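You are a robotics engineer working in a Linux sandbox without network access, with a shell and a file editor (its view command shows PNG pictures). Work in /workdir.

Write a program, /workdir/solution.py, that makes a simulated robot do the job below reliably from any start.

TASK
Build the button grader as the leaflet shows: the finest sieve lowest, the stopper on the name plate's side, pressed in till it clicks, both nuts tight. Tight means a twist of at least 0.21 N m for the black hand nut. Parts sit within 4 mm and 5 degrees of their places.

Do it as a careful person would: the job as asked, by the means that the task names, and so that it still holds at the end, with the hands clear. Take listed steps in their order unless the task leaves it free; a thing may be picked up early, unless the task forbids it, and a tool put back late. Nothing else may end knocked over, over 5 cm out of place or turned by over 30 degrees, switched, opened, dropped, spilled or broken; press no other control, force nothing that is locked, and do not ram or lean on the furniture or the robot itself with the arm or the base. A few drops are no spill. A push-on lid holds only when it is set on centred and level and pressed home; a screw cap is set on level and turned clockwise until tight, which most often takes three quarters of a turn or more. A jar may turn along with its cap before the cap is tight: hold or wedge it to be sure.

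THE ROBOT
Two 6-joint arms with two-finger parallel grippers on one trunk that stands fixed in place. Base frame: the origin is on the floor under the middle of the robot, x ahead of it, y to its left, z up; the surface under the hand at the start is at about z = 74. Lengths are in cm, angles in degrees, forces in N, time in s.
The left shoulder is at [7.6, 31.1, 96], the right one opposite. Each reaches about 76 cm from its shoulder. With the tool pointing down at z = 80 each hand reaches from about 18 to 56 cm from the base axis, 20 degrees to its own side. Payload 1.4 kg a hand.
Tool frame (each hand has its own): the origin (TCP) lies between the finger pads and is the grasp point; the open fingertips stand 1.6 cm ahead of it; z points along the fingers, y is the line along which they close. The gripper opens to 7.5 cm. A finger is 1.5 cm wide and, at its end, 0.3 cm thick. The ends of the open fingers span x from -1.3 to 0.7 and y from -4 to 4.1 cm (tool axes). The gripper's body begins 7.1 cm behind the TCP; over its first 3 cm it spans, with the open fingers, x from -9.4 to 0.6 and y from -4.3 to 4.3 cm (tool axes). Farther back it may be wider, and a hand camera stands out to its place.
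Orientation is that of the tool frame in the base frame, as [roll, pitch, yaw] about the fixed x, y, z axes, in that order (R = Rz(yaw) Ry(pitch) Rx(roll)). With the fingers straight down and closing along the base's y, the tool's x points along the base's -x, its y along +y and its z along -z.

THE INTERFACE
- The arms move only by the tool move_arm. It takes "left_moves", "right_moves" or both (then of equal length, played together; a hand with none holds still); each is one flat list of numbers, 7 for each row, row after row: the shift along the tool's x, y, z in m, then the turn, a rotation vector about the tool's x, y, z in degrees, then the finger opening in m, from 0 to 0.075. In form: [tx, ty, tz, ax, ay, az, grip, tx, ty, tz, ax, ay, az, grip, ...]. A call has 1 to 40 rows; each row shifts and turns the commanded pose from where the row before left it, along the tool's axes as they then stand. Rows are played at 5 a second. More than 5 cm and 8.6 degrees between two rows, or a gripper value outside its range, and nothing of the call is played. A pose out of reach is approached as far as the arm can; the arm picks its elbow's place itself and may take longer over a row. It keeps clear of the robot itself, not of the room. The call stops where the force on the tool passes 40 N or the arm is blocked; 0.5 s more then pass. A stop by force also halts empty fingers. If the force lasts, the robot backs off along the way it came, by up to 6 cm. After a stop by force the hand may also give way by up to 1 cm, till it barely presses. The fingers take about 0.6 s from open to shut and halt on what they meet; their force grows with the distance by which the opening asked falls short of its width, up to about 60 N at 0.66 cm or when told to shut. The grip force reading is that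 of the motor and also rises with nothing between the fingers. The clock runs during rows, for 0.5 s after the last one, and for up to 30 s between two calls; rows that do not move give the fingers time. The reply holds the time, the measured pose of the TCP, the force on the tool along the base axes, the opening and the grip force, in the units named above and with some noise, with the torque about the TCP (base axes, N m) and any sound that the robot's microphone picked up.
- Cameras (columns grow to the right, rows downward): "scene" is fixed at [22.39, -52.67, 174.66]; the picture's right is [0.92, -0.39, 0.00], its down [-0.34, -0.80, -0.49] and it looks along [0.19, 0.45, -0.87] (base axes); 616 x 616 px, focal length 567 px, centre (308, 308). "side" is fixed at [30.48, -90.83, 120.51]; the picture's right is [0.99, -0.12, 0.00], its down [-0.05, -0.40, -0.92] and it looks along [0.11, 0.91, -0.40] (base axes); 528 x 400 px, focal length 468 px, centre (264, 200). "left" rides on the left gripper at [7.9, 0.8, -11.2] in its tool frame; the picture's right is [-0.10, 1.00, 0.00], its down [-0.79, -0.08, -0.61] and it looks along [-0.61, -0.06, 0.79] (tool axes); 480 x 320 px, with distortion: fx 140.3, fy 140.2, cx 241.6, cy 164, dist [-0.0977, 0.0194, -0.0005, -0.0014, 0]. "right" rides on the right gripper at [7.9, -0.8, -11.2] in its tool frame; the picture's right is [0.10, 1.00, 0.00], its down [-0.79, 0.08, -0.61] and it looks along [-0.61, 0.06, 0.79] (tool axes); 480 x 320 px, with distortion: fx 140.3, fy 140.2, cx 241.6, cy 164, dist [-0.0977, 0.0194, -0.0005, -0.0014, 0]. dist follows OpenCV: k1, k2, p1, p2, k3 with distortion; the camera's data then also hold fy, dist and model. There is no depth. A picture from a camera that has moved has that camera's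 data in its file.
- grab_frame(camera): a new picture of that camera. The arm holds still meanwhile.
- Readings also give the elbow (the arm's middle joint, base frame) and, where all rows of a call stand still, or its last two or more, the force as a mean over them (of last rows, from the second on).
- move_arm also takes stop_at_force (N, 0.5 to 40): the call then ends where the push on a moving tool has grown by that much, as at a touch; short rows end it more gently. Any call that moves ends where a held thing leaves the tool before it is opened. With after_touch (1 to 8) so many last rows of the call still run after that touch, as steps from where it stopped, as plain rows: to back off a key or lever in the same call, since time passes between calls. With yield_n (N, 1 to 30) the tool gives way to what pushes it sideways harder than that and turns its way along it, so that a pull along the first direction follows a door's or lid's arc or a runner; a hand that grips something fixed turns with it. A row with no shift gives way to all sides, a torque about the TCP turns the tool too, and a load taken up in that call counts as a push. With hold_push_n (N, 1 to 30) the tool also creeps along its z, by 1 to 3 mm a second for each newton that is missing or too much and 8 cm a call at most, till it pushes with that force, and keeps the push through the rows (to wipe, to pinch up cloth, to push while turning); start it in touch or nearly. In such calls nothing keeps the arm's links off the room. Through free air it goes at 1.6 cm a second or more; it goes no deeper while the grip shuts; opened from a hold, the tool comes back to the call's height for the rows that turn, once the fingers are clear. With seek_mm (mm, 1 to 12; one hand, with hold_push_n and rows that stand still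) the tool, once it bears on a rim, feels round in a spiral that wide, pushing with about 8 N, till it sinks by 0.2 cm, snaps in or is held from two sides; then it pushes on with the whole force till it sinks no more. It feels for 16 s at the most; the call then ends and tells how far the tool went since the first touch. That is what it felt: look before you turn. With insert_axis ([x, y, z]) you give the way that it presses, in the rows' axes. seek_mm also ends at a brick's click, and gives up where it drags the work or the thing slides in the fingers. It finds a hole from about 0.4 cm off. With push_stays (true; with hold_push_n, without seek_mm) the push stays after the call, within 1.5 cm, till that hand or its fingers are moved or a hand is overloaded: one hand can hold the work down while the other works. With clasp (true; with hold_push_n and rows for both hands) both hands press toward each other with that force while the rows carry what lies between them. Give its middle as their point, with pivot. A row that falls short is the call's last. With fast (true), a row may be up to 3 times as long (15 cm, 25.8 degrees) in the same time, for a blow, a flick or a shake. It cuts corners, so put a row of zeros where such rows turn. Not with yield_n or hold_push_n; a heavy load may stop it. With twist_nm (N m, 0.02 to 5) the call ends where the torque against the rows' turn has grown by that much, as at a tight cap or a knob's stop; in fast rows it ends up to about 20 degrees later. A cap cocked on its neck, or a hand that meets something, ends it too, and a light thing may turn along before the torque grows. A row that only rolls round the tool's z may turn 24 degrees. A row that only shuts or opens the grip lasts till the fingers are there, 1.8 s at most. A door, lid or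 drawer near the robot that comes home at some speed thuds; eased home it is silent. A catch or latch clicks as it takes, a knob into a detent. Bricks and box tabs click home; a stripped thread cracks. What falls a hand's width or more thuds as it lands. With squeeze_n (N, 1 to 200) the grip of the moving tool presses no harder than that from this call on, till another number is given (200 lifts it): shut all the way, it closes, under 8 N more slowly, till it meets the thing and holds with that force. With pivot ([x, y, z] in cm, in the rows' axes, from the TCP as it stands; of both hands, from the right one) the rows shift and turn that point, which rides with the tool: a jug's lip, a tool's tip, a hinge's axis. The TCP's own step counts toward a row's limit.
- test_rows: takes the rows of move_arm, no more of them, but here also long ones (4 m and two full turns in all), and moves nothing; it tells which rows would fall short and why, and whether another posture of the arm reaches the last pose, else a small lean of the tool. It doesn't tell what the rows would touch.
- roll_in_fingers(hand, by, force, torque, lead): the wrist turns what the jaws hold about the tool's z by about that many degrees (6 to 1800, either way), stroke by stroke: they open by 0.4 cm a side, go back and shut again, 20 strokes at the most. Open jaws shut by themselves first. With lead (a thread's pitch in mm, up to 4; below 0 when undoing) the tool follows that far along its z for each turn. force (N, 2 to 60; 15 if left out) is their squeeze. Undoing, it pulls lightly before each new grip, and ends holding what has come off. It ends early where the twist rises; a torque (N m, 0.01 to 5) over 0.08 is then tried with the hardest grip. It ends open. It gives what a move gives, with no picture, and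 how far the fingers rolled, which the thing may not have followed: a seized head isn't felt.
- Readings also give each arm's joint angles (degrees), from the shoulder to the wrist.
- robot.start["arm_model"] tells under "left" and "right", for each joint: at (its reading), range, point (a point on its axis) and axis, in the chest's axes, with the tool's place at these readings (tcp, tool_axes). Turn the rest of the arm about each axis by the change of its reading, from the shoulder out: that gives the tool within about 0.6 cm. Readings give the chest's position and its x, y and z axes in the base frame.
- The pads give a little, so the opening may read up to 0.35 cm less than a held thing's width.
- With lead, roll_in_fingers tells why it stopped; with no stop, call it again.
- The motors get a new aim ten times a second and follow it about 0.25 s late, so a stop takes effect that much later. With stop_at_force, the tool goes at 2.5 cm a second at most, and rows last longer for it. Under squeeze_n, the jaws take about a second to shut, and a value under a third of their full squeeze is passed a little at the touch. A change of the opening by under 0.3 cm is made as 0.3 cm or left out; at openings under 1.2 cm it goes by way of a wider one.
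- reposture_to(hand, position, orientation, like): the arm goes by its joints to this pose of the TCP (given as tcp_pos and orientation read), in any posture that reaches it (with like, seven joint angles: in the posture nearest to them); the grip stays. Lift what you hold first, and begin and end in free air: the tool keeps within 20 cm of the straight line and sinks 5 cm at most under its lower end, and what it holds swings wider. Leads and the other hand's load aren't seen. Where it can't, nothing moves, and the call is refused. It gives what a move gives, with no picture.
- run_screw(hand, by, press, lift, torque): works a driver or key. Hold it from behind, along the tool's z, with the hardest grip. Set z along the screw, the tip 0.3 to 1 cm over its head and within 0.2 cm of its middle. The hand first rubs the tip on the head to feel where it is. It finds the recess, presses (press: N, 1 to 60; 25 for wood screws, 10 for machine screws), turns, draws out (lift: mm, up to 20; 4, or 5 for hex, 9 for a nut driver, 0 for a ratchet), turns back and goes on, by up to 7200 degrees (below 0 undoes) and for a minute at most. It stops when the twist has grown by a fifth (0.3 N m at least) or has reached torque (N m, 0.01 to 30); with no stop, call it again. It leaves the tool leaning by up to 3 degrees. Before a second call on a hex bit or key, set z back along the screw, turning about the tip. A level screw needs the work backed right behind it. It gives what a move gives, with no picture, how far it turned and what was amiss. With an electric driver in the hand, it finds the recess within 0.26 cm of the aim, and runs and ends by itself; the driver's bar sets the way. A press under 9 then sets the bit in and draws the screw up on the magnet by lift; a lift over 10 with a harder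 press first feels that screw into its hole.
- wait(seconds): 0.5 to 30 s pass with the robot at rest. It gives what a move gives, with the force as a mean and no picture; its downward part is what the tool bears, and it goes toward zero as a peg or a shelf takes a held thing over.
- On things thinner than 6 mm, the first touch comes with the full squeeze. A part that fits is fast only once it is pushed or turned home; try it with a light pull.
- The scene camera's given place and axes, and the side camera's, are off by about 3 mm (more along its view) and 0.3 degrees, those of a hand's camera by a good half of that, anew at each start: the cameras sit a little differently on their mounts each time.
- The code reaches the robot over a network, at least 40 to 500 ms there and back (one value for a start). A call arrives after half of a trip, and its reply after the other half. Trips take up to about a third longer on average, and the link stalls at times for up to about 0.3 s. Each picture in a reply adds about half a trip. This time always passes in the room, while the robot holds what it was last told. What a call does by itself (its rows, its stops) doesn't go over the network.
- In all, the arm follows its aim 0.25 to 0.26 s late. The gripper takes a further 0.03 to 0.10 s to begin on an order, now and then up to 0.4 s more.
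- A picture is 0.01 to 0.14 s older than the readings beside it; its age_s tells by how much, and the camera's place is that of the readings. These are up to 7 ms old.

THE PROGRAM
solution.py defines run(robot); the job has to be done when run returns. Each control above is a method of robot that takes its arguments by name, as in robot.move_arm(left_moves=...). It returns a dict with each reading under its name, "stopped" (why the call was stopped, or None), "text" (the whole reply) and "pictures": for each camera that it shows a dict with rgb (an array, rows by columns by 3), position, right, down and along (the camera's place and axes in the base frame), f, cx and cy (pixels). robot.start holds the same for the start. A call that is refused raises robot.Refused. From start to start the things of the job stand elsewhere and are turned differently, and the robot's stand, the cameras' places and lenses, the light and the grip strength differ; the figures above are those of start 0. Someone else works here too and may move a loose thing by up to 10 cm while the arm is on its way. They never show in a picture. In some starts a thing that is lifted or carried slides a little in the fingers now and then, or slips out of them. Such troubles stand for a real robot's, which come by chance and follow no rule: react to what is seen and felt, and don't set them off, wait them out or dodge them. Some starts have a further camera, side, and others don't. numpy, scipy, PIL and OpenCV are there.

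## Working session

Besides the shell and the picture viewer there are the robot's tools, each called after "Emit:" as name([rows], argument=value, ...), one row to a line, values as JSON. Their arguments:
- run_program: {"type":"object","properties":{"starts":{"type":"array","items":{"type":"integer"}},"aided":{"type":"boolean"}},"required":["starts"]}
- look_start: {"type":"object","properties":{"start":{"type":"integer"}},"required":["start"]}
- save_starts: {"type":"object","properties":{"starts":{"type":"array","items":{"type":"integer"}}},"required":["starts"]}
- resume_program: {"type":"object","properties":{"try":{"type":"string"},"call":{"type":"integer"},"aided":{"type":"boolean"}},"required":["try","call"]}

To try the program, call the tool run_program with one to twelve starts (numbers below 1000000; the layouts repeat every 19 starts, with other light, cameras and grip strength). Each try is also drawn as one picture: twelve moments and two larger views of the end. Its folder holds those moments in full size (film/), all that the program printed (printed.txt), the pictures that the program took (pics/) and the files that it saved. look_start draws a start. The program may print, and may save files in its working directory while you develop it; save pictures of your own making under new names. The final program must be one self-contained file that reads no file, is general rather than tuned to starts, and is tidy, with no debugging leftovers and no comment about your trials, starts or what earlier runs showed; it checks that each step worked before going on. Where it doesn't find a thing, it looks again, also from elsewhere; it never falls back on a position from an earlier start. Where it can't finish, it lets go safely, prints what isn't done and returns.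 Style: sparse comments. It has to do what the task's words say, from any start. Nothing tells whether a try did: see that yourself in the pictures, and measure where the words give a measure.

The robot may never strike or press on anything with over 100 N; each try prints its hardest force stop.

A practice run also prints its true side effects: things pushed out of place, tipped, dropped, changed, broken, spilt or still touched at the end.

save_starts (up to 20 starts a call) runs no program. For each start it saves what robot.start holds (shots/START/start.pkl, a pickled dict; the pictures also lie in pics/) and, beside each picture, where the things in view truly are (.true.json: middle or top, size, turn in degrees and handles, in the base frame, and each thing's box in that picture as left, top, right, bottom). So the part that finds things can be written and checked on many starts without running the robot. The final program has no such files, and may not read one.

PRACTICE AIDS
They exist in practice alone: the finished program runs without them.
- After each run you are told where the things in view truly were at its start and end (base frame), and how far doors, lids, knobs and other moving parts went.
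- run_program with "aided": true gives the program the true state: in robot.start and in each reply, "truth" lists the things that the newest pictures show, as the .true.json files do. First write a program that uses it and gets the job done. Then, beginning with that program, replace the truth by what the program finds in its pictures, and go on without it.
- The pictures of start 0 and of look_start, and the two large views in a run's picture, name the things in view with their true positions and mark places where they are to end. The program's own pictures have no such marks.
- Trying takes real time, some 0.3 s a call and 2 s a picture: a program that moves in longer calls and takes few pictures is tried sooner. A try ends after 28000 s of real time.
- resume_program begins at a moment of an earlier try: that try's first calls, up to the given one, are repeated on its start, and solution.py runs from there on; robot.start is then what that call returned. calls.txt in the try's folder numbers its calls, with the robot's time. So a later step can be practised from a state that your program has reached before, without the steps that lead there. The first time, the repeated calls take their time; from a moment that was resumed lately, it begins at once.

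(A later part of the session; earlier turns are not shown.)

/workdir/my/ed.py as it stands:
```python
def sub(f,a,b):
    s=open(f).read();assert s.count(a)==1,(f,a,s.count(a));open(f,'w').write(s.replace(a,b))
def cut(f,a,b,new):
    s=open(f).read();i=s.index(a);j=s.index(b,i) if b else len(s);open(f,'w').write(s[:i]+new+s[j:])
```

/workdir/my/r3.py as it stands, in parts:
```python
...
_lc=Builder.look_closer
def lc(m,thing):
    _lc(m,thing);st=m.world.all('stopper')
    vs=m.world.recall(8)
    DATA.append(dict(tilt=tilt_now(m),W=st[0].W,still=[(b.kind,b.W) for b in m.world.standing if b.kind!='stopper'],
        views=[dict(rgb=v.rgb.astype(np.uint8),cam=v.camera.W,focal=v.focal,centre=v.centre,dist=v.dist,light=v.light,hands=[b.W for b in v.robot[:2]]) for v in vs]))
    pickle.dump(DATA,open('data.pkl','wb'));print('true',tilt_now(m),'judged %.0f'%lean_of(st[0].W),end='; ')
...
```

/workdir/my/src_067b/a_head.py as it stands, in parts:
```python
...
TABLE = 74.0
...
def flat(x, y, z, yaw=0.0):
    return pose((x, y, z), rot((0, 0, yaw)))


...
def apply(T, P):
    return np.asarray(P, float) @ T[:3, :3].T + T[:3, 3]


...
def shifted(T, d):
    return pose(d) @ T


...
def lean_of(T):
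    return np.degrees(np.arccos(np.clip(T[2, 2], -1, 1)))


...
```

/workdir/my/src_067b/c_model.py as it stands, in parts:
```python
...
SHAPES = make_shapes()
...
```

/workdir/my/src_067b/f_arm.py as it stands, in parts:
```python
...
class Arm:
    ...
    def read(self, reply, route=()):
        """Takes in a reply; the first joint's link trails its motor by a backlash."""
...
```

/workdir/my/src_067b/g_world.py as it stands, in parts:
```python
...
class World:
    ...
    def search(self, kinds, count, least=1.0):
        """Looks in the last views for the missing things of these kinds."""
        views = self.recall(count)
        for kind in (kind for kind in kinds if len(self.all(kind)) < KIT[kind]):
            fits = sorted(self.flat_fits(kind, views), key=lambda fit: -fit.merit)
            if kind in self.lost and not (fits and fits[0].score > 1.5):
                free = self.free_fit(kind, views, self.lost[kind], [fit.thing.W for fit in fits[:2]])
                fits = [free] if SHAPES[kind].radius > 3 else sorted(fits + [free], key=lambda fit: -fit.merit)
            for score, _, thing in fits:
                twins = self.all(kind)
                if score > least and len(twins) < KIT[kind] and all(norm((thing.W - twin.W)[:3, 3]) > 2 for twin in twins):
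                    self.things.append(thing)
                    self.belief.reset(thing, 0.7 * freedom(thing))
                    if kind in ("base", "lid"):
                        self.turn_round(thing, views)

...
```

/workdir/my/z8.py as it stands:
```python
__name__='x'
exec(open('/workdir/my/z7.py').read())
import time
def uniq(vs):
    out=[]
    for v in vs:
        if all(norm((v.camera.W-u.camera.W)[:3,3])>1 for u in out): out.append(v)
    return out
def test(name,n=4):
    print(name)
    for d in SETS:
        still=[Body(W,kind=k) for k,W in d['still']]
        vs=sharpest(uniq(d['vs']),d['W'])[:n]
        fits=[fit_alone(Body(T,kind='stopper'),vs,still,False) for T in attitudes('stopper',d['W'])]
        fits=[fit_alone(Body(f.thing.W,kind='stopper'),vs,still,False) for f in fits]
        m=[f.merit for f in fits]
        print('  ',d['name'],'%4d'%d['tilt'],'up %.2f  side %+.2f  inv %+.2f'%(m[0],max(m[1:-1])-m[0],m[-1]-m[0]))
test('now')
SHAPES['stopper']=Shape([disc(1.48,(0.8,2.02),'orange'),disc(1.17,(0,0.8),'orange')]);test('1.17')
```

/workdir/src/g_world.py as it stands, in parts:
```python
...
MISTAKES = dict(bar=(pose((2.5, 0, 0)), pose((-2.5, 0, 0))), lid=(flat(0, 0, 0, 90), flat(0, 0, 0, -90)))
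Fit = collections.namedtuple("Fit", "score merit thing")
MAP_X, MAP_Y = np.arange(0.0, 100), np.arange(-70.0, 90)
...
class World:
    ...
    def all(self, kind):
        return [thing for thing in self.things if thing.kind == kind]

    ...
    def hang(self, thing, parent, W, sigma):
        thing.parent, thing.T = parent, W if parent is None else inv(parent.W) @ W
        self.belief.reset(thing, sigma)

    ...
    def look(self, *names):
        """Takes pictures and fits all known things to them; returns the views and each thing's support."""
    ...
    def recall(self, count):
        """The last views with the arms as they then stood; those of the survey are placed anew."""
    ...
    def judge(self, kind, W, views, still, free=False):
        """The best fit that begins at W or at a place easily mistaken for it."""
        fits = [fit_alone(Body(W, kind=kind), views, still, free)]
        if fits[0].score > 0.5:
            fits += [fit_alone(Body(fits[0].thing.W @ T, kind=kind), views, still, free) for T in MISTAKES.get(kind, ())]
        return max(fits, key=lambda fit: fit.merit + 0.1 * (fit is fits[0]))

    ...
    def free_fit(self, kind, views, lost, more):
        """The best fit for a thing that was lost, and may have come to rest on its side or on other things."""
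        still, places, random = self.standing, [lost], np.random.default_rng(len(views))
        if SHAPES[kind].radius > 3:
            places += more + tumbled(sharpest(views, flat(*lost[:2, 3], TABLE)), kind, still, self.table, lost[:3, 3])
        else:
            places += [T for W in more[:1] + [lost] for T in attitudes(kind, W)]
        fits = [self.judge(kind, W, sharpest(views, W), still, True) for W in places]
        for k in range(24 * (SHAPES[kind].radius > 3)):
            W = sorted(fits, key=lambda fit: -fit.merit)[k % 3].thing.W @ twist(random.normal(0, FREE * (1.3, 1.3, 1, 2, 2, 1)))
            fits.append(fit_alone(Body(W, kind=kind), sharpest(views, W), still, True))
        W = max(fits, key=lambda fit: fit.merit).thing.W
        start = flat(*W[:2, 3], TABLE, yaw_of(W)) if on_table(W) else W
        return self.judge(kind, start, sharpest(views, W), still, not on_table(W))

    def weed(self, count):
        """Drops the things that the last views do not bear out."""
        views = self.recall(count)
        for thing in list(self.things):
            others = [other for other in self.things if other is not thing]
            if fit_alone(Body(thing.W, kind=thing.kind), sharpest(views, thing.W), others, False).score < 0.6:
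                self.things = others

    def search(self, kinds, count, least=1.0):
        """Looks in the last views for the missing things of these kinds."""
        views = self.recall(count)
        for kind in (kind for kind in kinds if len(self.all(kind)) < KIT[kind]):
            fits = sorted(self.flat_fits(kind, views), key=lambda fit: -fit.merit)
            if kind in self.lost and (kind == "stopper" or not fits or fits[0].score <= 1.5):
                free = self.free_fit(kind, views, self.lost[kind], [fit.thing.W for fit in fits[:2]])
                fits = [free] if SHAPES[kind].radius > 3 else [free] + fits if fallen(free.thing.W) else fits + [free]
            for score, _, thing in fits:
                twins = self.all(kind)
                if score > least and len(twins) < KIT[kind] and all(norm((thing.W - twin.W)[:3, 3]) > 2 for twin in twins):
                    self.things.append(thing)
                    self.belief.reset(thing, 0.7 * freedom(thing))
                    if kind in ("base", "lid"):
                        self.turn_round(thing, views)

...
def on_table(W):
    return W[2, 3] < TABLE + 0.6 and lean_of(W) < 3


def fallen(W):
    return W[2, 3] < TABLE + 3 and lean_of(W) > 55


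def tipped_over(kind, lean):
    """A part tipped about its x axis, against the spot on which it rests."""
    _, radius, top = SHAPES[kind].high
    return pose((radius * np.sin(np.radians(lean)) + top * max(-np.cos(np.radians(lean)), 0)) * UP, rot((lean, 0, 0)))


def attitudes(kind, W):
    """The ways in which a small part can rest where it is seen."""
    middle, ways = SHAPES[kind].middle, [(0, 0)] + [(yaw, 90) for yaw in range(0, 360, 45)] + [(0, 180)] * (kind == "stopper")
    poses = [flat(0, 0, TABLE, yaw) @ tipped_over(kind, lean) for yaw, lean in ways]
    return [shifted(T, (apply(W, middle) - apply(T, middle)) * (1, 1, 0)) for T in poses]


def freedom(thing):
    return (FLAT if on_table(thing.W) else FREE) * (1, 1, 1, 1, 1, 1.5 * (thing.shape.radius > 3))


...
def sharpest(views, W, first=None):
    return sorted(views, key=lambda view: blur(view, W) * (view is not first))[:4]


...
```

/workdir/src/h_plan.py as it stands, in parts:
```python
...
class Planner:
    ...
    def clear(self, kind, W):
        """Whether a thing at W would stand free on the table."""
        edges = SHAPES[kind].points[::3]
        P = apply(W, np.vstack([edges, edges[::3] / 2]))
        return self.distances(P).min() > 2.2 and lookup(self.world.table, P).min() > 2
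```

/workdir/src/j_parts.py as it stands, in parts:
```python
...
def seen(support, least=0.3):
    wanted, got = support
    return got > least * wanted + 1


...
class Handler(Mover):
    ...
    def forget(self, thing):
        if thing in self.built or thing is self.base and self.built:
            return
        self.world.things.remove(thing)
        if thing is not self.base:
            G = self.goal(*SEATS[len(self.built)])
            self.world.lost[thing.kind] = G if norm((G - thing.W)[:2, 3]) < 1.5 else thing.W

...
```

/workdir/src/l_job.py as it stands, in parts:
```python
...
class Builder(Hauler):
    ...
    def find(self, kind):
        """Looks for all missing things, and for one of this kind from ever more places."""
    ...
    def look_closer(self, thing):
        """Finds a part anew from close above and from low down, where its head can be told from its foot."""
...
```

```bash
cd /workdir && cat src/l_job.py; cat my/ed.py; cat my/dev2.py
```

```text
# ---------------------------------------------------------------- the job

THREAD = 0.125
TIGHT = 0.43
IN_LID = inv(dict(SEATS)["lid"]) @ dict(SEATS)["stopper"]


class Builder(Hauler):
    def __init__(self, robot):
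        super().__init__(robot)
        self.finished, self.begun, self.setbacks = False, None, 0

    def tie(self, stopper):
        """A stopper that has clicked goes with the lid."""
        lid = self.stack[-1]
        self.world.hang(stopper, lid, lid.W @ IN_LID, spread(stopper, 0.03, 0, 0))

    def press(self, arm, T):
        """Pushes down on the stopper ever harder, till it clicks."""
        q = arm.angles(T)
        for push in range(3, 37, 3):
            self.play(arm, [q] * 2, False, -push * UP)
            if self.world.latched:
                break
        self.play(arm, [q] * (push // 3 + 2), False)

    def press_held(self, arm, seat):
        stopper = arm.held
        self.play(arm, [arm.angles(self.goal("stopper", seat) @ inv(stopper.T))] * 3, False, -3 * UP)
        self.check_hold(arm, share=0.3)
        self.press(arm, self.goal("stopper", seat) @ inv(stopper.T))
        if self.world.latched:
            arm.held = None
            self.tie(stopper)
            self.measure_stack(arm, 0.1)
            self.centre(arm, stopper, seat)

    def press_with_tips(self, stopper, seat):
        tips = raised(np.array([grasp.T for grasp in grasps("stopper")]), 1.15)
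        T = self.goal("stopper", seat) @ tips
        costs = {arm: Planner(self.world, arm, self.others(stopper), False, PRESS).pose_costs(0.5, raised(T, 0.3), raised(T, 2.5))
                 for arm in self.arms.values()}
        arm = min(costs, key=lambda arm: costs[arm].min())
        k = costs[arm].argmin()
        if np.isinf(costs[arm][k]):
            raise Trouble("no hand reaches the stopper")
        arm.failed.append(coordinates(T[k]))
        self.rest(self.world.other(arm))
        self.travel(arm, raised(T[k], 2.5), 0.5)
        self.sight(arm, stopper, spread(stopper, 0.05, 0.5, 0))
        T = self.goal("stopper", seat) @ tips[k]
        self.reach(arm, raised(T, 0.6))
        self.press(arm, T)
        self.withdraw(arm)
        return arm

    def turn(self, arm, nut, grasp, start, end, step=7, sink=0.0, free=False, **options):
        angles = np.linspace(start, end, int(abs(end - start) / step) + 2)[1:]
        return self.play(arm, [arm.angles(raised(nut.W, -sink) @ flat(0, 0, 0, a) @ grasp) for a in angles], free, **options)

    def start_nut(self, arm, seat):
        """Turns the nut that the hand holds on its rod as far as the wrist goes."""
        nut, G = arm.held, self.goal("nut", seat)
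        held = inv(nut.T)
        T = G @ flat(0, 0, gap_under(nut, G), yaw_of(inv(G) @ nut.W))
        for sweep in range(0, 120, 10):
            if slack(arm.angles(T @ flat(0, 0, 0, -sweep - 10) @ held)) < 3:
                break
        self.turn(arm, Body(T), held, 0, -sweep, 5, 0.25)

    def wind(self, arm, nut, grasp, at, end):
        """Turns on in small steps while the nut resists; returns the angle reached and whether the nut is tight."""
        twists = [0.3, 0.3]
        while at > end - 4 and max(twists[-3:]) > 0.2:
            self.turn(arm, nut, grasp, at, at - 3, 1.5)
            at -= 3
            twists.append(arm.torque[2])
            if np.mean(twists[-2:]) > TIGHT and len(twists) > 3:
                return at, True
        return at, False

    def run_down(self, nut, seat):
        """Screws a nut down stroke by stroke and tightens it."""
        G = self.goal("nut", seat)
        self.world.hang(nut, self.base, G @ flat(0, 0, gap_under(nut, G)), spread(nut, 0.03, 0.3, 0, 0.06))
        strokes = self.options("nut", nut.W, self.others(nut), 0.3, True)
        if not strokes:
            raise Trouble("no hand can turn the nut")
        (arm, _), (_, grasp, sweep) = min(strokes.items(), key=lambda item: item[1][0])
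        self.rest(self.world.other(arm))
        self.travel(arm, raised(nut.W @ grasp.T, 2), 4.4)
        for stroke in range(int(3600 / sweep)):
            if stroke % 4 == 0:
                self.belief.loosen(self.base, spread(self.base, 0.03, 0, 0.15, 0))
                if not seen(self.sight(arm, nut, spread(nut, 0, 0, 0, 0.04))):
                    self.lose(nut, "is not on its rod")
            self.reach(arm, nut.W @ grasp.T, 0.22)
            arm.grip = 0
            stopped = self.turn(arm, nut, grasp.T, 0, -sweep, sink=0.1, twist_nm=0.25)
            at, tight = float(np.clip(wrap(yaw_of(inv(nut.W) @ arm.hand.W @ inv(grasp.T))), -sweep, 0)), False
            if stopped or arm.torque[2] > 0.25:
                at, tight = self.wind(arm, nut, grasp.T, at, -sweep)
                self.turn(arm, nut, grasp.T, at, at + 2)
            nut.T = raised(nut.T, THREAD * at / 360)
            if tight:
                self.grip(arm, 4.4)
                self.withdraw(arm, 2)
                return arm
            arm.grip = 4.4
            self.turn(arm, nut, grasp.T, at, 0, free=True)
        raise Trouble("the nut did not come tight")

    def put_in(self, kind, seat):
        plan = self.plan_fetch(kind, seat)
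        if kind in TRAYS and on_table(plan[1].W) and (plan[0] > 12 or self.setbacks > 2):
            self.draw_near()
            plan = self.plan_fetch(kind, seat)
        arm = self.fetch(kind, seat, plan)
        thing = arm.held
        (self.nest if kind in NESTING else self.enter)(arm, seat)
        self.begun = thing
        if kind == "nut":
            self.start_nut(arm, seat)
        elif kind == "stopper":
            self.press_held(arm, seat)
        elif kind in ("bar", "buffer"):
            self.play(arm, arm.route([coordinates(raised(self.goal(kind, seat), -0.1) @ inv(thing.T))], 0.3), False, -2 * UP)
            self.play(arm, [arm.linkage.q], False)
            self.check_hold(arm, share=0.5)
        self.let_go(arm, self.base)
        self.withdraw(arm)
        return arm

    def install(self, kind, seat):
        """Puts the next part in, or goes on with one that is already there, and checks it."""
        arm = self.arms["left"] if self.begun else self.put_in(kind, seat)
        thing = self.begun
        if kind == "nut":
            arm = self.run_down(thing, seat)
        elif kind == "stopper" and not self.world.latched:
            arm = self.press_with_tips(thing, seat)
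        sits = self.sits(arm, thing, seat)
        if not (self.world.latched if kind == "stopper" else sits):
            if kind != "nut":
                self.begun = None
                self.world.hang(thing, None, thing.W, spread(thing, 0.1, 1, 1))
            raise Trouble(f"the {kind} does not sit in its place")
        self.begun = None
        self.built.append(thing)

    def true_up(self):
        """Looks whether the stack has crept, and works it back into line by the stopper."""
        stopper, seat = self.world.all("stopper")[0], dict(SEATS)["stopper"]
        if not self.world.latched:
            self.press_with_tips(stopper, seat)
        self.tie(stopper)
        for lift in (0, 3, 6):
            places = self.seat_options("stopper", raised(stopper.W, lift), self.others(stopper))
            _, arm, _, grasp = best_move(places, places)
            if arm:
                break
        else:
            raise Trouble("no hand comes near the stopper")
        self.rest(self.world.other(arm))
        self.travel(arm, raised(stopper.W @ grasp.T, 1.8 + lift), grasp.opening)
        for allowed in (0.24, 0.28, 0.32, 0.37):
            self.measure_stack(arm, 0.15)
            if not self.world.latched:
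                raise Trouble("the stopper has come loose")
            if norm(self.worst_offset(stopper, seat)) < allowed:
                return
            if lift:
                continue
            self.reach(arm, stopper.W @ grasp.T, 0.12)
            self.grip(arm, 0, 15)
            if abs(arm.width - grasp.width) > 0.4:
                raise Trouble("the stopper was not gripped")
            self.measure_stack(arm, 0.1)
            self.centre(arm, stopper, seat, 0.2)
            self.let_go(arm, None)
            self.withdraw(arm, 1.8)
        raise Trouble("the stack stands out of line")

    def find(self, kind):
        """Looks for all missing things, and for one of this kind from ever more places."""
        world = self.world

        def found():
            return any(thing not in self.built for thing in world.all(kind))

        if len(world.things) < sum(KIT.values()):
            world.look("scene", *HANDS)
            world.search(KIT, 8, 1.4)
        lookouts = [(arm, mirrored(arm, place)) for place in SURVEY for arm in self.arms.values()]
        lookouts.sort(key=lambda entry: norm(entry[1][:2] + (8, 0) - world.lost.get(kind, flat(40, 0, 0))[:2, 3]))
        for k, (arm, place) in enumerate(lookouts):
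            if found():
                return
            with contextlib.suppress(NoWay):
                self.rest(world.other(arm))
                self.travel(arm, tool_poses(place))
                world.look(arm.name, *["scene"] * (k % 3 == 2))
                world.search([kind], 12, max(1.3 - 0.1 * k, 1))
        if not found():
            raise Trouble(f"cannot find the {kind}")

    def look_closer(self, thing):
        """Finds a part anew from close above and from low down, where its head can be told from its foot."""
        W = flat(*apply(thing.W, thing.shape.middle)[:2], TABLE + 3)
        options = self.options("stopper", W, self.others(thing))
        self.world.views.clear()
        for tilts in (range(-30, 15), range(30, 45)):
            some = {(arm, tilt): entry for (arm, tilt), entry in options.items() if tilt in tilts}
            _, arm, _, grasp = best_move(some, some)
            if arm:
                with contextlib.suppress(NoWay):
                    self.rest(self.world.other(arm))
                    self.travel(arm, W @ grasp.T, grasp.opening)
                    self.world.look(arm.name)
        self.forget(thing)
        self.find(thing.kind)

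    def stand_up(self, kind):
        """Turns a part that has been knocked over back onto its foot; a stopper that has moved may stand on its head."""
        for _ in range(5):
            for thing in self.loose:
                if thing.kind == kind and (fallen(thing.W) or kind == "stopper" and kind in self.world.lost and on_table(thing.W)):
                    self.look_closer(thing)
            things = [thing for thing in self.loose if thing.kind == kind and fallen(thing.W)]
            if not things:
                return
            print(f"The {kind} has fallen over.")
            self.turn_over(things[0])
            self.find(kind)
        raise Trouble(f"the {kind} would not stand up")

    def put_back(self, arm):
        thing = arm.held
        self.withdraw(arm, 4 if arm.place[2] > TABLE + 8 else 1)
        spots = self.spots(thing, self.others(thing), 60)
        T = np.reshape(spots, (-1, 4, 4)) @ inv(thing.T)
        costs = Planner(self.world, arm).pose_costs(arm.width + 1.7, T, over(T, 3))
        if np.isfinite(costs).any():
            with contextlib.suppress(NoWay):
                return self.set_down(arm, spots[costs.argmin()])
        self.set_down(arm, self.came_from)

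    def recover(self):
        """Empties the hands and draws them back; what slipped out of them is looked for anew."""
        for arm in self.arms.values():
            if arm.held and arm.width < 0.4:
                self.forget(arm.held)
                arm.held = None
            if arm.held in self.built + [self.begun] and arm.held:
                self.let_go(arm, self.base)
            elif arm.held:
                self.put_back(arm)
            elif arm.grip == 0:
                self.grip(arm, min(arm.width + 2, 7.5))
        for arm in self.arms.values():
            if norm(arm.place - mirrored(arm, REST)) > 6:
                self.withdraw(arm, 3 if self.setbacks < 3 else 1)
                self.world.look(arm.name)
                self.rest(arm)

    def step(self):
        for arm in self.arms.values():
            if arm.adrift:
                self.rest(arm)
        if len(self.built) == len(SEATS):
            self.true_up()
            self.finished = True
            return
        kind, seat = SEATS[len(self.built)]
        if not self.world.all("base"):
            self.find("base")
        self.base = self.world.all("base")[0]
        self.find(kind)
        if kind not in NESTING:
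            self.stand_up(kind)
        if self.begun not in self.world.things:
            self.begun = None
        for thing in self.loose:
            if thing.kind == kind and not self.begun and self.seated(thing, raised(seat, 0.3 * (kind == "nut"))):
                self.begun = thing
                self.world.hang(thing, self.base, thing.W, spread(thing, 0.2, 1, 1.5))
        if kind == "lid" and not self.begun:
            self.draw_near()
        self.install(kind, seat)

    def build(self):
        self.survey()
        while not self.finished:
            try:
                if self.setbacks:
                    self.recover()
                self.step()
                self.setbacks = 0
            except Trouble as trouble:
                print("Setback:", trouble)
                self.setbacks += 1
                if self.setbacks > 5:
                    raise
        for arm in self.arms.values():
            self.rest(arm)

    def give_up(self, why):
        print("Stopped:", why)
        left = [kind for kind, _ in SEATS[len(self.built):]]
        print("Not done:", "fitting " + ", ".join(left) if left else "the last check of the stack")
        for _ in range(3):
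            with contextlib.suppress(Trouble, self.robot.Refused):
                return self.recover()


def run(robot):
    builder = Builder(robot)
    try:
        builder.build()
        print("The button grader is built.")
    except Exception as why:
        builder.give_up(why)
def sub(f,a,b):
    s=open(f).read();assert s.count(a)==1,(f,a,s.count(a));open(f,'w').write(s.replace(a,b))
def cut(f,a,b,new):
    s=open(f).read();i=s.index(a);j=s.index(b,i) if b else len(s);open(f,'w').write(s[:i]+new+s[j:])
def wrapm(cls,name,before=None,after=None):
    f=getattr(cls,name)
    def g(s,*a,**k):
        if before: before(s,*a,**k)
        r=f(s,*a,**k)
        if after: after(s,r,*a,**k)
        return r
    setattr(cls,name,g)
def xy(T): return np.r_[T[:2,3],yaw_of(T)].round(1)
def tr(s,th):
    t=true_rel(s,th.kind,th.W[:3,3]+(0,0,th.shape.middle[2]))
    return '' if t is None else 'TRUE %s %s %s'%(t[0]-(0,0,th.shape.middle[2]),t[1],t[2])
def a_sight(s,r,arm,th,sigma,*c):
    rel=untwist(inv(s.base.W)@th.W) if th is not s.base else xy(th.W)
    say('  sight',th.kind,r.round(),'rel',rel,tr(s,th) if th is not s.base else xy(getattr(s,'tb',np.eye(4))),'hand' if arm.held is th else '', untwist(s.T0@th.T) if arm.held is th and hasattr(s,'T0') else '')
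    if th is s.base: true_rel(s,'base')
wrapm(Handler,'sight',None,a_sight)
def b_pick(s,th,m): s.T0=m.place.T;say('pick',th.kind,xy(th.W),m.arm.name,'%.1f'%m.cost,m.pick.family)
wrapm(Handler,'pick',b_pick)
wrapm(Handler,'set_down',lambda s,a,W:say('set_down',xy(W)))
wrapm(Handler,'enter',lambda s,a,W:say('enter'),lambda s,r,a,W:(say('entered'),save_state(s,'in%d'%len(s.built))))
wrapm(Handler,'let_go',lambda s,a,p:say('let_go'))
wrapm(Handler,'best_detour',None,lambda s,r,*a:say('detour',a[0].kind,'%.1f'%r[0]))
wrapm(Hauler,'plan_pulls',None,lambda s,r,b:say('pulls',PULLS[r[0]].round().tolist(),r[1][0],r[1][-1],s.top_cost(r[1][[0,-1]])))
wrapm(Hauler,'pull',None,lambda s,r,p,w:say('pulled',r,'wanted',w[-1],'got',xy(s.base.W)))
wrapm(Builder,'step',lambda s:(save_state(s,'step%d'%len(s.built)+('_%d'%s.setbacks if s.setbacks else '')),say('==',(SEATS+[('end',)])[len(s.built)][0])))
wrapm(Builder,'turn',None,lambda s,r,a,n,g,x,y,*p,**k:k.get('free') or say('  turn %.0f %.0f'%(x,y),a.torque,'lag',a.lag-a.lead[:,0],'h %.2f'%(n.W[2,3]-97.7)))
wrapm(Mover,'grip',None,lambda s,r,a,o,*k:o or say('  width',a.width))
wrapm(Handler,'check_hold',None,lambda s,r,arm,*a,**k:a_sight(s,r,arm,arm.held,0))
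wrapm(Handler,'wiggle',lambda s,*a:say('wiggle'))
wrapm(Handler,'nest',lambda s,a,W:say('nest'),lambda s,r,a,W:say('nested'))
def b_reach(s,*a,**k): s.c0=CALLS[0]
def a_reach(s,r,arm,T,*a,**k): say('    reach',CALLS[0]-s.c0,'err',(arm.hand.W-T)[:3,3],'lead',*arm.lead.T)
wrapm(Mover,'reach',b_reach,a_reach)
def show_stack(s):
    t={x['name'].split()[0]:x for x in (s.robot.truth or []) if 'box' not in x['name']}
    if 'grader' not in t: return
    b=t['grader'];W=flat(*b['centre'][:2],TABLE,b['yaw']);n=[{'lid':'wooden'}.get(x.kind,x.kind) for x in s.built if x.kind in TRAYS+('lid',)]
    say('  stack true',xy(W),*[apply(inv(W),t[k]['centre'])[:2].round(1) for k in n if k in t],'est',*[(x.T[:2,3]-s.middle()).round(2) for x in s.built[:7]])
wrapm(Hauler,'pull',None,lambda s,*a:show_stack(s))
wrapm(Handler,'centre',lambda s,*a:show_stack(s),lambda s,*a:show_stack(s))
wrapm(Handler,'centre',lambda s,*a:save_state(s,"cen%d"%CALLS[0]))
def all_true(s):
    s.robot.grab_frame(camera='scene')
    say('  truth',*['%s %s %s/%s;'%(t['name'].split()[-1] if 'sieve' not in t['name'] else t['name'].split()[0],np.round(t['centre'],1).tolist(),t['yaw'],t.get('tilt')) for t in (s.robot.truth or []) if 'box' not in t['name'] and (t.get('tilt') or 0)>4])
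_init=Trouble.__init__
def _t(s,*a): say('TROUBLE',*a);Exception.__init__(s,*a)
Trouble.__init__=_t
wrapm(Builder,'recover',lambda s:(save_state(s,'rec%d'%CALLS[0]),say('recover')))
wrapm(World,'search',None,lambda s,r,k,*c:say('search',[x for x in KIT if len(s.all(x))<KIT[x]]))
wrapm(World,'free_fit',None,lambda s,r,k,*a:say('free_fit',k,'%.1f'%r.score,xy(r.thing.W),'z %.1f lean %.0f'%(r.thing.W[2,3],lean_of(r.thing.W))))
wrapm(Builder,'true_up',lambda s:show_stack(s),lambda s,r:show_stack(s))
wrapm(Hauler,'set_aside',lambda s,t,w:say('set_aside',t.kind))
def b_wd(s,arm,height=3.2): s.wd=arm.place
def a_wd(s,r,arm,height=3.2):
    d=arm.place-s.wd
    if d[2]<height-0.7 or abs(d[4])>2.2: say('WITHDRAW',height,d,'slack %.1f'%slack(arm.linkage.q))
wrapm(Handler,'withdraw',b_wd,a_wd)
def b_tv(s,arm,T,opening=None): s.tv=(CALLS[0],arm.place,arm.width)
def a_tv(s,r,arm,T,opening=None):
    if CALLS[0]-s.tv[0]>1 and opening is not None: say('TRAVEL calls',CALLS[0]-s.tv[0],'from',s.tv[1],s.tv[2],'to',opening)
    if norm((arm.hand.W-T)[:3,3])>1.5: say('TRAVEL off',(arm.hand.W-T)[:3,3],'slack %.1f'%slack(arm.linkage.q))
wrapm(Mover,'travel',b_tv,a_tv)
wrapm(Handler,'turn_over',lambda s,t:say('turn_over',t.kind,untwist(t.W)))
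wrapm(Builder,'look_closer',lambda s,t:say('look_closer',t.kind))
wrapm(World,'flat_fits',None,lambda s,r,k,*a:s.table is None or say('flat_fits',k,['%.2f/%.2f'%f[:2] for f in r[:4]]))
_judge=World.judge
def judge(s,kind,W,views,still,free=False):
    r=_judge(s,kind,W,views,still,free)
    if free and SHAPES[kind].radius<3: say('    judge %.2f %.2f'%r[:2],r.thing.W[:3,3],'axis',r.thing.W[:3,2])
    return r
World.judge=judge
```

```bash
cd /workdir && cp -r src my/src_068 && cat > my/e1.py <<'EOF'
exec(open('my/ed.py').read())
g='src/g_world.py'
sub(g,'''            places += [T for W in more[:1] + [lost] for T in attitudes(kind, W)]
''','''            places += [T for W in more for T in attitudes(kind, W, 90)]
''')
sub(g,'''            if kind in self.lost and (kind == "stopper" or not fits or fits[0].score <= 1.5):
''','''            if kind in self.lost and not (fits and fits[0].score > 1.5):
''')
sub(g,'''[free] + fits if fallen(free.thing.W) else fits + [free]
''','''sorted(fits + [free], key=lambda fit: -fit.merit)
''')
sub(g,'''    def weed(self, count):
''','''    def settle(self, thing):
        """Decides from the last views whether a small part stands, lies or is on its head."""
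        kind, still = thing.kind, [other for other in self.standing if other is not thing]
        views, ranked = sharpest(self.recall(8), thing.W), []
        for lean in (0, 90, 180)[:2 + (kind == "stopper")]:
            for W in attitudes(kind, thing.W, lean):
                fit = self.judge(kind, self.judge(kind, W, views, still).thing.W, views, still)
                ranked.append(fit._replace(merit=fit.merit + HANDICAP[lean]))
        best = max(ranked, key=lambda fit: fit.merit)
        if best.score > 1:
            self.hang(thing, None, best.thing.W, 0.7 * freedom(best.thing))

    def weed(self, count):
''')
sub(g,'''def fallen(W):
    return W[2, 3] < TABLE + 3 and lean_of(W) > 55
''','''def fallen(W, lean=55):
    return W[2, 3] < TABLE + 3 and lean_of(W) > lean
''')
cut(g,'def attitudes(kind, W):','def freedom','''def attitudes(kind, W, lean):
    """The ways in which a small part can rest at this lean where it is seen."""
    middle = SHAPES[kind].middle
    poses = [flat(0, 0, TABLE, yaw) @ tipped_over(kind, lean) for yaw in range(0, 360, 45 if lean == 90 else 360)]
    return [shifted(T, (apply(W, middle) - apply(T, middle)) * (1, 1, 0)) for T in poses]


''')
sub(g,'''Fit = collections''','''# A small part fits its outline a little too well on its side, and not well enough on its head.
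HANDICAP = {0: 0, 90: -0.25, 180: 0.4}
Fit = collections''')
l='src/l_job.py'
sub(l,'''        self.forget(thing)
        self.find(thing.kind)

''','''        self.forget(thing)
        known = list(self.world.things)
        self.find(thing.kind)
        for found in self.world.all(thing.kind):
            if found not in known and found.shape.radius < 3:
                self.world.settle(found)

''')
sub(l,'''            for thing in self.loose:
                if thing.kind == kind and (fallen(thing.W) or kind == "stopper" and kind in self.world.lost and on_table(thing.W)):
                    self.look_closer(thing)
''','''            moved = kind == "stopper" and kind in self.world.lost
            for thing in self.loose:
                if thing.kind == kind and (fallen(thing.W) or moved and (on_table(thing.W) or fallen(thing.W, 15))):
                    self.look_closer(thing)
''')
EOF
python3 my/e1.py && grep -n "def forget" -A14 src/j_parts.py && grep -n "def lose" -A8 src/j_parts.py && sed -n 1,130p src/j_parts.py
```

```text
127:    def forget(self, thing):
128-        if thing in self.built or thing is self.base and self.built:
129-            return
130-        self.world.things.remove(thing)
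131-        if thing is not self.base:
132-            G = self.goal(*SEATS[len(self.built)])
133-            self.world.lost[thing.kind] = G if norm((G - thing.W)[:2, 3]) < 1.5 else thing.W
134-
135-    def lose(self, thing, why):
136-        self.forget(thing)
137-        raise Trouble(f"the {thing.kind} {why}")
138-
139-    def pick(self, thing, move):
140-        """Takes a thing, whose axes are first renamed to suit the grasp at its goal."""
141-        arm, grasp, world = move.arm, move.place, self.world
135:    def lose(self, thing, why):
136-        self.forget(thing)
137-        raise Trouble(f"the {thing.kind} {why}")
138-
139-    def pick(self, thing, move):
140-        """Takes a thing, whose axes are first renamed to suit the grasp at its goal."""
141-        arm, grasp, world = move.arm, move.place, self.world
142-        approach = askew(grasp.T, move.pick.skew)
143-        doubt = spread(thing, 0.15, 0.1, 0.6, 0.02) if on_table(thing.W) else spread(thing, 0.5, 2.5, 2.5)


# ---------------------------------------------------------------- picking and placing

SEATS = [(kind, pose((0, 0, 3.3 + PITCH * k))) for k, kind in enumerate(TRAYS)] \
    + [("lid", pose((0, 0, 18.3))), ("stopper", pose((0, HOLE_Y, 18.85))), ("bar", pose((0, 0, ROD_SHOULDER)))] \
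    + [(kind, pose((s * ROD_X, 0, z))) for kind, z in (("buffer", 22.7), ("nut", 23.7)) for s in (1, -1)]
# Heights over its seat: where a part that is out of line is stopped, and below which it has surely entered.
ENTRY = dict(dict.fromkeys(NESTING, (0.5, 0.25)), stopper=(0.8, 0.6), bar=(3.2, 2.85), buffer=(2.0, 1.65), nut=(1.0, 0.84))
# The gap under a part that counts as seated; the bar rocks on the lid's handle till the nuts are on.
PLAY = dict(dict.fromkeys(NESTING, 0.25), stopper=0.55, bar=0.9, buffer=0.65, nut=0.55)
# Offsets along the hand camera's line of sight, where it judges worst.
PROBES = (0, 0, 0.2, -0.2, 0.4, -0.4)
HOVER = 4.5
PRESS = 27
CORNERS = np.array([(1, 1), (1, -1), (-1, 1), (-1, -1)])
# How a held thing may give in the fingers, along and about the tool's axes.
SLIDE = np.array([0.1, 0.03, 0.1, 0.3, 1.5, 0.3])
Move = collections.namedtuple("Move", "cost arm pick place")


def spread(thing, shift, lean, turn, height=None):
    return np.array([shift, shift, shift if height is None else height, lean, lean, turn * (thing.shape.radius > 3)])


def seen(support, least=0.3):
    wanted, got = support
    return got > least * wanted + 1


def gap_under(thing, G):
    """How far the highest part of a thing is over its place."""
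    off = inv(G) @ thing.W
    return off[2, 3] + np.abs(off[2, :2]) @ thing.shape.high[:2] * (thing.shape.radius > 3)


def tipped(corner, offset, height, lean):
    """A tray or lid over its seat with one corner of its foot lowest, and shifted toward that corner."""
    pivot, axis = np.r_[4.8 * corner, 0], unit(np.cross(UP, np.r_[corner, 0]))
    return pose(pivot + np.r_[offset * corner, height], rot(lean * axis)) @ pose(-pivot)


def cheapest(options):
    return min((entry[0] for entry in options.values()), default=np.inf)


def best_move(picks, places):
    moves = [Move(picks[key][0] + places[key][0], key[0], picks[key][1], places[key][1]) for key in picks if key in places]
    return min(moves, key=lambda move: move.cost, default=Move(np.inf, None, None, None))


class Handler(Mover):
    def __init__(self, robot):
        super().__init__(robot)
        self.base, self.built, self.came_from = None, [], None

    @property
    def loose(self):
        return [thing for thing in self.world.things if thing.parent is None and thing is not self.base]

    @property
    def stack(self):
        return [thing for thing in self.built if thing.kind in NESTING]

    def goal(self, kind, seat):
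        """A part's seat, shifted toward the middle of the part that it nests in."""
        if not self.stack or kind not in NESTING + ("stopper",):
            return self.base.W @ seat
        T = self.stack[-1].T
        return self.base.W @ flat(*T[:2, 3], 0, 0.6 * yaw_of(T)) @ seat

    def options(self, kind, W, things, rise=HOVER, turning=False, skews=(0,), push=0):
        """The ways in which either hand can hold a thing at W."""
        found = {}
        for arm in self.arms.values():
            planner = Planner(self.world, arm, things, False, push)
            costs = planner.stroke_costs(W, rise) if turning else planner.grasp_costs(kind, W, rise, skews)
            found.update({(arm, family): entry for family, entry in costs.items()})
        return found

    def pick_options(self, thing):
        found = self.options(thing.kind, thing.W, self.others(thing))
        if cheapest(found) > 7 and thing.shape.radius > 3:
            found = self.options(thing.kind, thing.W, self.others(thing), skews=(0, 12, -12, 24, -24))
        return found

    def seat_options(self, kind, G, things):
        if kind == "stopper":
            things = [Body(thing.W, kind="handle") if thing.kind == "lid" else thing for thing in things]
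        push = PRESS * (kind == "stopper" and not self.world.latched)
        return self.options(kind, G, things, ENTRY[kind][0] + 1.0, kind == "nut", push=push)

    def others(self, thing):
        return [other for other in self.world.things if other is not thing]

    def spots(self, thing, things, count):
        """Free places on the table, most of them where both hands reach."""
        planner, random, found = Planner(self.world, self.arms["left"], things, False), np.random.default_rng(len(self.built)), []
        for attempt in range(1500):
            centre = thing.W[:2, 3] if attempt % 3 == 2 else (36, 0)
            W = flat(*random.normal(centre, np.array([7, 12]) * (1 + attempt / 500)), TABLE, random.uniform(0, 360))
            if 22 < W[0, 3] < 62 and planner.clear(thing.kind, W):
                found.append(W)
                if len(found) == count:
                    break
        return found

    def best_detour(self, thing, picks, places, later=(), keep_free=()):
        """The best place at which to set a thing down on its way, with the move that takes it there."""
        things, best = self.others(thing), (np.inf, None, None)
        for k, W in enumerate(self.spots(thing, things + list(keep_free), 40)):
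            here = self.options(thing.kind, W, things + list(later))
            first = best_move(picks, here)
            onward = best_move(here, places).cost if places else cheapest(here)
            cost = first.cost + min(onward, 40 + 0.3 * norm(W[:2, 3] - (36, 0)))
            if cost < best[0]:
                best = (cost, first, W)
            if k >= 12 and best[0] < cheapest(picks) + 12:
                break
        return best

    def sight(self, arm, thing, sigma, *cameras):
        """Measures a thing anew; returns its support."""
        self.belief.loosen(thing, sigma)
        return self.world.look(arm.name, *cameras)[1][thing]

    def forget(self, thing):
        if thing in self.built or thing is self.base and self.built:
            return
        self.world.things.remove(thing)
```

```bash
cd /workdir && export OMP_NUM_THREADS=1 OPENBLAS_NUM_THREADS=1 && python3 - <<'EOF'
exec(open('my/ed.py').read())
sub('src/g_world.py','sharpest(self.recall(8), thing.W), []','sharpest(self.recall(len(self.views)), thing.W), []')
EOF
sed -i 's/^def uniq(vs):/def uniq(vs):\n    return vs/; /^SHAPES/d' my/z8.py && sed -i "s/for T in attitudes('stopper',d\['W'\])\]/for l in (0,90,180) for T in attitudes('stopper',d['W'],l)]/" my/z8.py && python3 my/z8.py; grep -n "look_closer\|TRAVEL\|TROUBLE\|turn_over\|pick" runs/068_start196/log.txt | head -40
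```

```text
now
   193_0    0 up 5.45  side -0.70  inv -1.66
   193_1   66 up 3.53  side +0.82  inv -0.80
   193_2   46 up 3.52  side +1.23  inv -0.78
   193_3   45 up 3.81  side +0.96  inv -1.34
   194_0    0 up 5.53  side -0.63  inv -1.69
   194_1   90 up 3.64  side +1.45  inv -0.51
   194_2  180 up 5.13  side -0.18  inv +0.05
   194_3   90 up 4.16  side +1.20  inv -0.63
   194_4    0 up 5.62  side -0.77  inv -1.58
   195_0    0 up 5.07  side -0.20  inv -1.34
   195_1    0 up 5.04  side -0.20  inv -1.44
   195_2    0 up 4.97  side -0.23  inv -1.65
   196_0    0 up 5.83  side -0.94  inv -1.48
   196_1   90 up 3.71  side +1.85  inv -1.13
   196_2  180 up 5.38  side -0.46  inv +0.22
   196_3   90 up 5.41  side +0.24  inv -1.20
   196_4    0 up 5.94  side -0.94  inv -1.21
   197_0    0 up 6.02  side -1.27  inv -2.03
   197_1   90 up 3.87  side +1.94  inv -0.74
   197_2  180 up 4.64  side +0.05  inv +0.08
   200_0    0 up 5.84  side -1.02  inv -1.96
   200_1   90 up 4.46  side +1.37  inv -0.87
   200_2  180 up 4.83  side -0.22  inv +0.11
3:  48 #30 look_closer stopper
28:  67 #37 turn_over stopper [37.39  7.08 74.01  0.05 -0.03 -0.  ]
29:  68 #37 pick stopper [37.4  7.1 -0. ] left 0.0 -30
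65:  93 #59 look_closer stopper
91: 108 #67 turn_over stopper [  39.47    7.01   75.52   45.35 -102.85  -96.86]
92: 108 #67 pick stopper [  39.5    7.  -132.7] right 0.0 40
128: 134 #92 look_closer stopper
329: 222 #121 turn_over stopper [  36.96   10.49   76.16 -177.36    0.      4.26]
330: 223 #121 pick stopper [37.  10.5  0.1] left 0.0 50
366: 244 #146 look_closer stopper
567: 317 #170 turn_over stopper [  37.94   21.82   75.42   23.73 -111.51 -116.36]
568: 318 #170 pick stopper [  37.9   21.8 -156.1] left 0.0 20
603: 344 #199 look_closer stopper
```

```bash
cd /workdir && sed -n 128,330p runs/068_start196/log.txt | grep -v "judge" | cut -c1-200 | head -60; sed -n 128,160p runs/068_start196/log.txt | grep judge | head -20
```

```text
 134 #92 look_closer stopper
 146 #101 flat_fits stopper ['-1.65/-0.66', '-0.97/0.53', '-1.81/-0.45', '-3.02/-1.87']
 151 #101 free_fit stopper 0.6 [36.9 10.5  0. ] z 76.2 lean 180
 151 #101 search ['stopper']
 157 #103 flat_fits stopper ['0.42/3.86', '-1.65/-0.66', '-1.81/-0.45', '-0.97/0.52']
 164 #103 free_fit stopper 0.6 [36.9 10.5  0. ] z 76.2 lean 180
 164 #103 search ['stopper']
 169 #105 flat_fits stopper ['0.43/3.84', '0.42/3.86', '-1.65/-0.66', '-1.81/-0.45']
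 176 #105 free_fit stopper 0.6 [36.9 10.5  0. ] z 76.2 lean 180
 176 #105 search ['stopper']
 182 #108 flat_fits stopper ['0.43/3.84', '0.54/3.60', '0.42/3.86', '0.40/3.88']
 186 #108 free_fit stopper 0.6 [36.9 10.5  0. ] z 76.2 lean 180
 186 #108 search ['stopper']
 191 #111 flat_fits stopper ['0.43/3.84', '0.54/3.60', '0.42/3.86', '0.40/3.88']
 194 #111 free_fit stopper 0.6 [36.9 10.5  0. ] z 76.2 lean 180
 194 #111 search ['stopper']
 200 #114 flat_fits stopper ['0.43/3.84', '0.54/3.60', '0.42/3.86', '0.40/3.88']
 204 #114 free_fit stopper 0.6 [36.9 10.5  0. ] z 76.2 lean 180
 204 #114 search ['stopper']
 211 #118 flat_fits stopper ['0.42/3.56', '0.56/2.97', '0.59/3.40', '0.42/3.58']
 214 #118 free_fit stopper 0.7 [37.  10.5  0. ] z 76.2 lean 178
 214 #118 search ['stopper']
 219 #121 flat_fits stopper ['0.97/4.15', '1.04/3.92', '0.93/4.08', '1.02/3.77']
 222 #121 free_fit stopper 1.2 [37.  10.5  0.1] z 76.2 lean 176
 222 #121 search []
 222 #121 turn_over stopper [  36.96   10.49   76.16 -177.36    0.      4.26]
 223 #121 pick stopper [37.  10.5  0.1] left 0.0 50
 146 #101     judge 0.57 4.13 [36.91 10.55 76.19] axis [-0.   -0.01 -1.  ]
 147 #101     judge -0.89 0.14 [ 59.06 -19.41  74.04] axis [-0.02 -0.02  1.  ]
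 147 #101     judge -0.62 -0.62 [ 59.09 -18.51  75.48] axis [-0. -1. -0.]
 147 #101     judge -0.61 0.98 [ 58.01 -18.41  75.03] axis [ 0.71 -0.7  -0.05]
 147 #101     judge -0.72 -0.16 [ 58.12 -19.53  75.49] axis [ 1.  0. -0.]
 148 #101     judge -0.87 0.64 [ 58.2  -20.23  75.61] axis [0.76 0.65 0.01]
 148 #101     judge -0.91 0.35 [ 59.15 -20.61  75.36] axis [ 0.06  1.   -0.03]
 148 #101     judge -0.80 0.43 [ 60.1  -20.29  75.  ] axis [-0.71  0.7   0.06]
 148 #101     judge -0.59 1.16 [ 60.06 -19.41  75.29] axis [-1.    0.01 -0.01]
 148 #101     judge -0.61 0.41 [ 59.79 -18.62  75.39] axis [-0.71 -0.7  -0.08]
 149 #101     judge -0.77 0.81 [ 59.03 -19.4   76.34] axis [-0.03 -0.03 -1.  ]
 149 #101     judge 0.42 3.85 [36.86 10.6  73.58] axis [-0.01 -0.03  1.  ]
 149 #101     judge 0.71 3.38 [36.87 11.76 74.98] axis [ 0.   -1.   -0.07]
 149 #101     judge 0.77 3.58 [35.95 11.37 75.22] axis [ 0.73 -0.65 -0.22]
 149 #101     judge 0.76 3.22 [35.65 10.78 75.06] axis [ 0.98 -0.17 -0.09]
 150 #101     judge 0.69 2.90 [35.88  9.93 75.27] axis [ 0.8   0.55 -0.24]
 150 #101     judge 0.73 3.50 [36.96  9.38 74.61] axis [-0.05  0.98  0.19]
 150 #101     judge 0.75 3.94 [37.89  9.67 75.03] axis [-0.76  0.64 -0.1 ]
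 150 #101     judge 0.77 3.64 [38.11 10.42 74.97] axis [-0.99  0.11 -0.03]
 150 #101     judge 0.51 2.81 [37.84 11.35 75.26] axis [-0.73 -0.66 -0.17]
```

```bash
cd /workdir && cat > my/e1.py <<'EOF'
exec(open('my/ed.py').read())
g='src/g_world.py'
sub(g,'''        views, ranked = sharpest(self.recall(len(self.views)), thing.W), []
''','''        views, ranked = self.recall(3), []
''')
sub(g,'''        best = max(ranked, key=lambda fit: fit.merit)
        if best.score > 1:
            self.hang(thing, None, best.thing.W, 0.7 * freedom(best.thing))
''','''        best = max(ranked, key=lambda fit: fit.merit).thing
        self.hang(thing, None, best.W, 0.7 * freedom(best))
''')
l='src/l_job.py'
cut(l,'''        self.forget(thing)
        known = list''','    def stand_up','''        if thing.shape.radius < 3:
            self.world.settle(thing)
        else:
            self.forget(thing)
            self.find(thing.kind)

''')
sub(l,'''        self.world.views.clear()
        for tilts in (range(-30, 15), range(30, 45)):
''','''        self.world.views.clear()
        self.world.look("scene")
        for tilts in (range(30, 45), range(-30, 15)):
''')
sub(l,'''"""Finds a part anew from close above and from low down,''','''"""Looks at a part from low down and from close above,''')
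EOF
python3 my/e1.py && sed -i 's/^def lc(m,thing):/def lc(m,thing):/; s/vs=m.world.recall(8)/vs=m.world.recall(3)/' my/r3.py && sed -n '/def look_closer/,/def put_back/p' src/l_job.py && ./mk.sh my/r3.py && python3 -c "import solution"
```

```text
    def look_closer(self, thing):
        """Looks at a part from low down and from close above, where its head can be told from its foot."""
        W = flat(*apply(thing.W, thing.shape.middle)[:2], TABLE + 3)
        options = self.options("stopper", W, self.others(thing))
        self.world.views.clear()
        self.world.look("scene")
        for tilts in (range(30, 45), range(-30, 15)):
            some = {(arm, tilt): entry for (arm, tilt), entry in options.items() if tilt in tilts}
            _, arm, _, grasp = best_move(some, some)
            if arm:
                with contextlib.suppress(NoWay):
                    self.rest(self.world.other(arm))
                    self.travel(arm, W @ grasp.T, grasp.opening)
                    self.world.look(arm.name)
        if thing.shape.radius < 3:
            self.world.settle(thing)
        else:
            self.forget(thing)
            self.find(thing.kind)

    def stand_up(self, kind):
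        """Turns a part that has been knocked over back onto its foot; a stopper that has moved may stand on its head."""
        for _ in range(5):
            moved = kind == "stopper" and kind in self.world.lost
            for thing in self.loose:
                if thing.kind == kind and (fallen(thing.W) or moved and (on_table(thing.W) or fallen(thing.W, 15))):
                    self.look_closer(thing)
            things = [thing for thing in self.loose if thing.kind == kind and fallen(thing.W)]
            if not things:
                return
            print(f"The {kind} has fallen over.")
            self.turn_over(things[0])
            self.find(kind)
        raise Trouble(f"the {kind} would not stand up")

    def put_back(self, arm):
```

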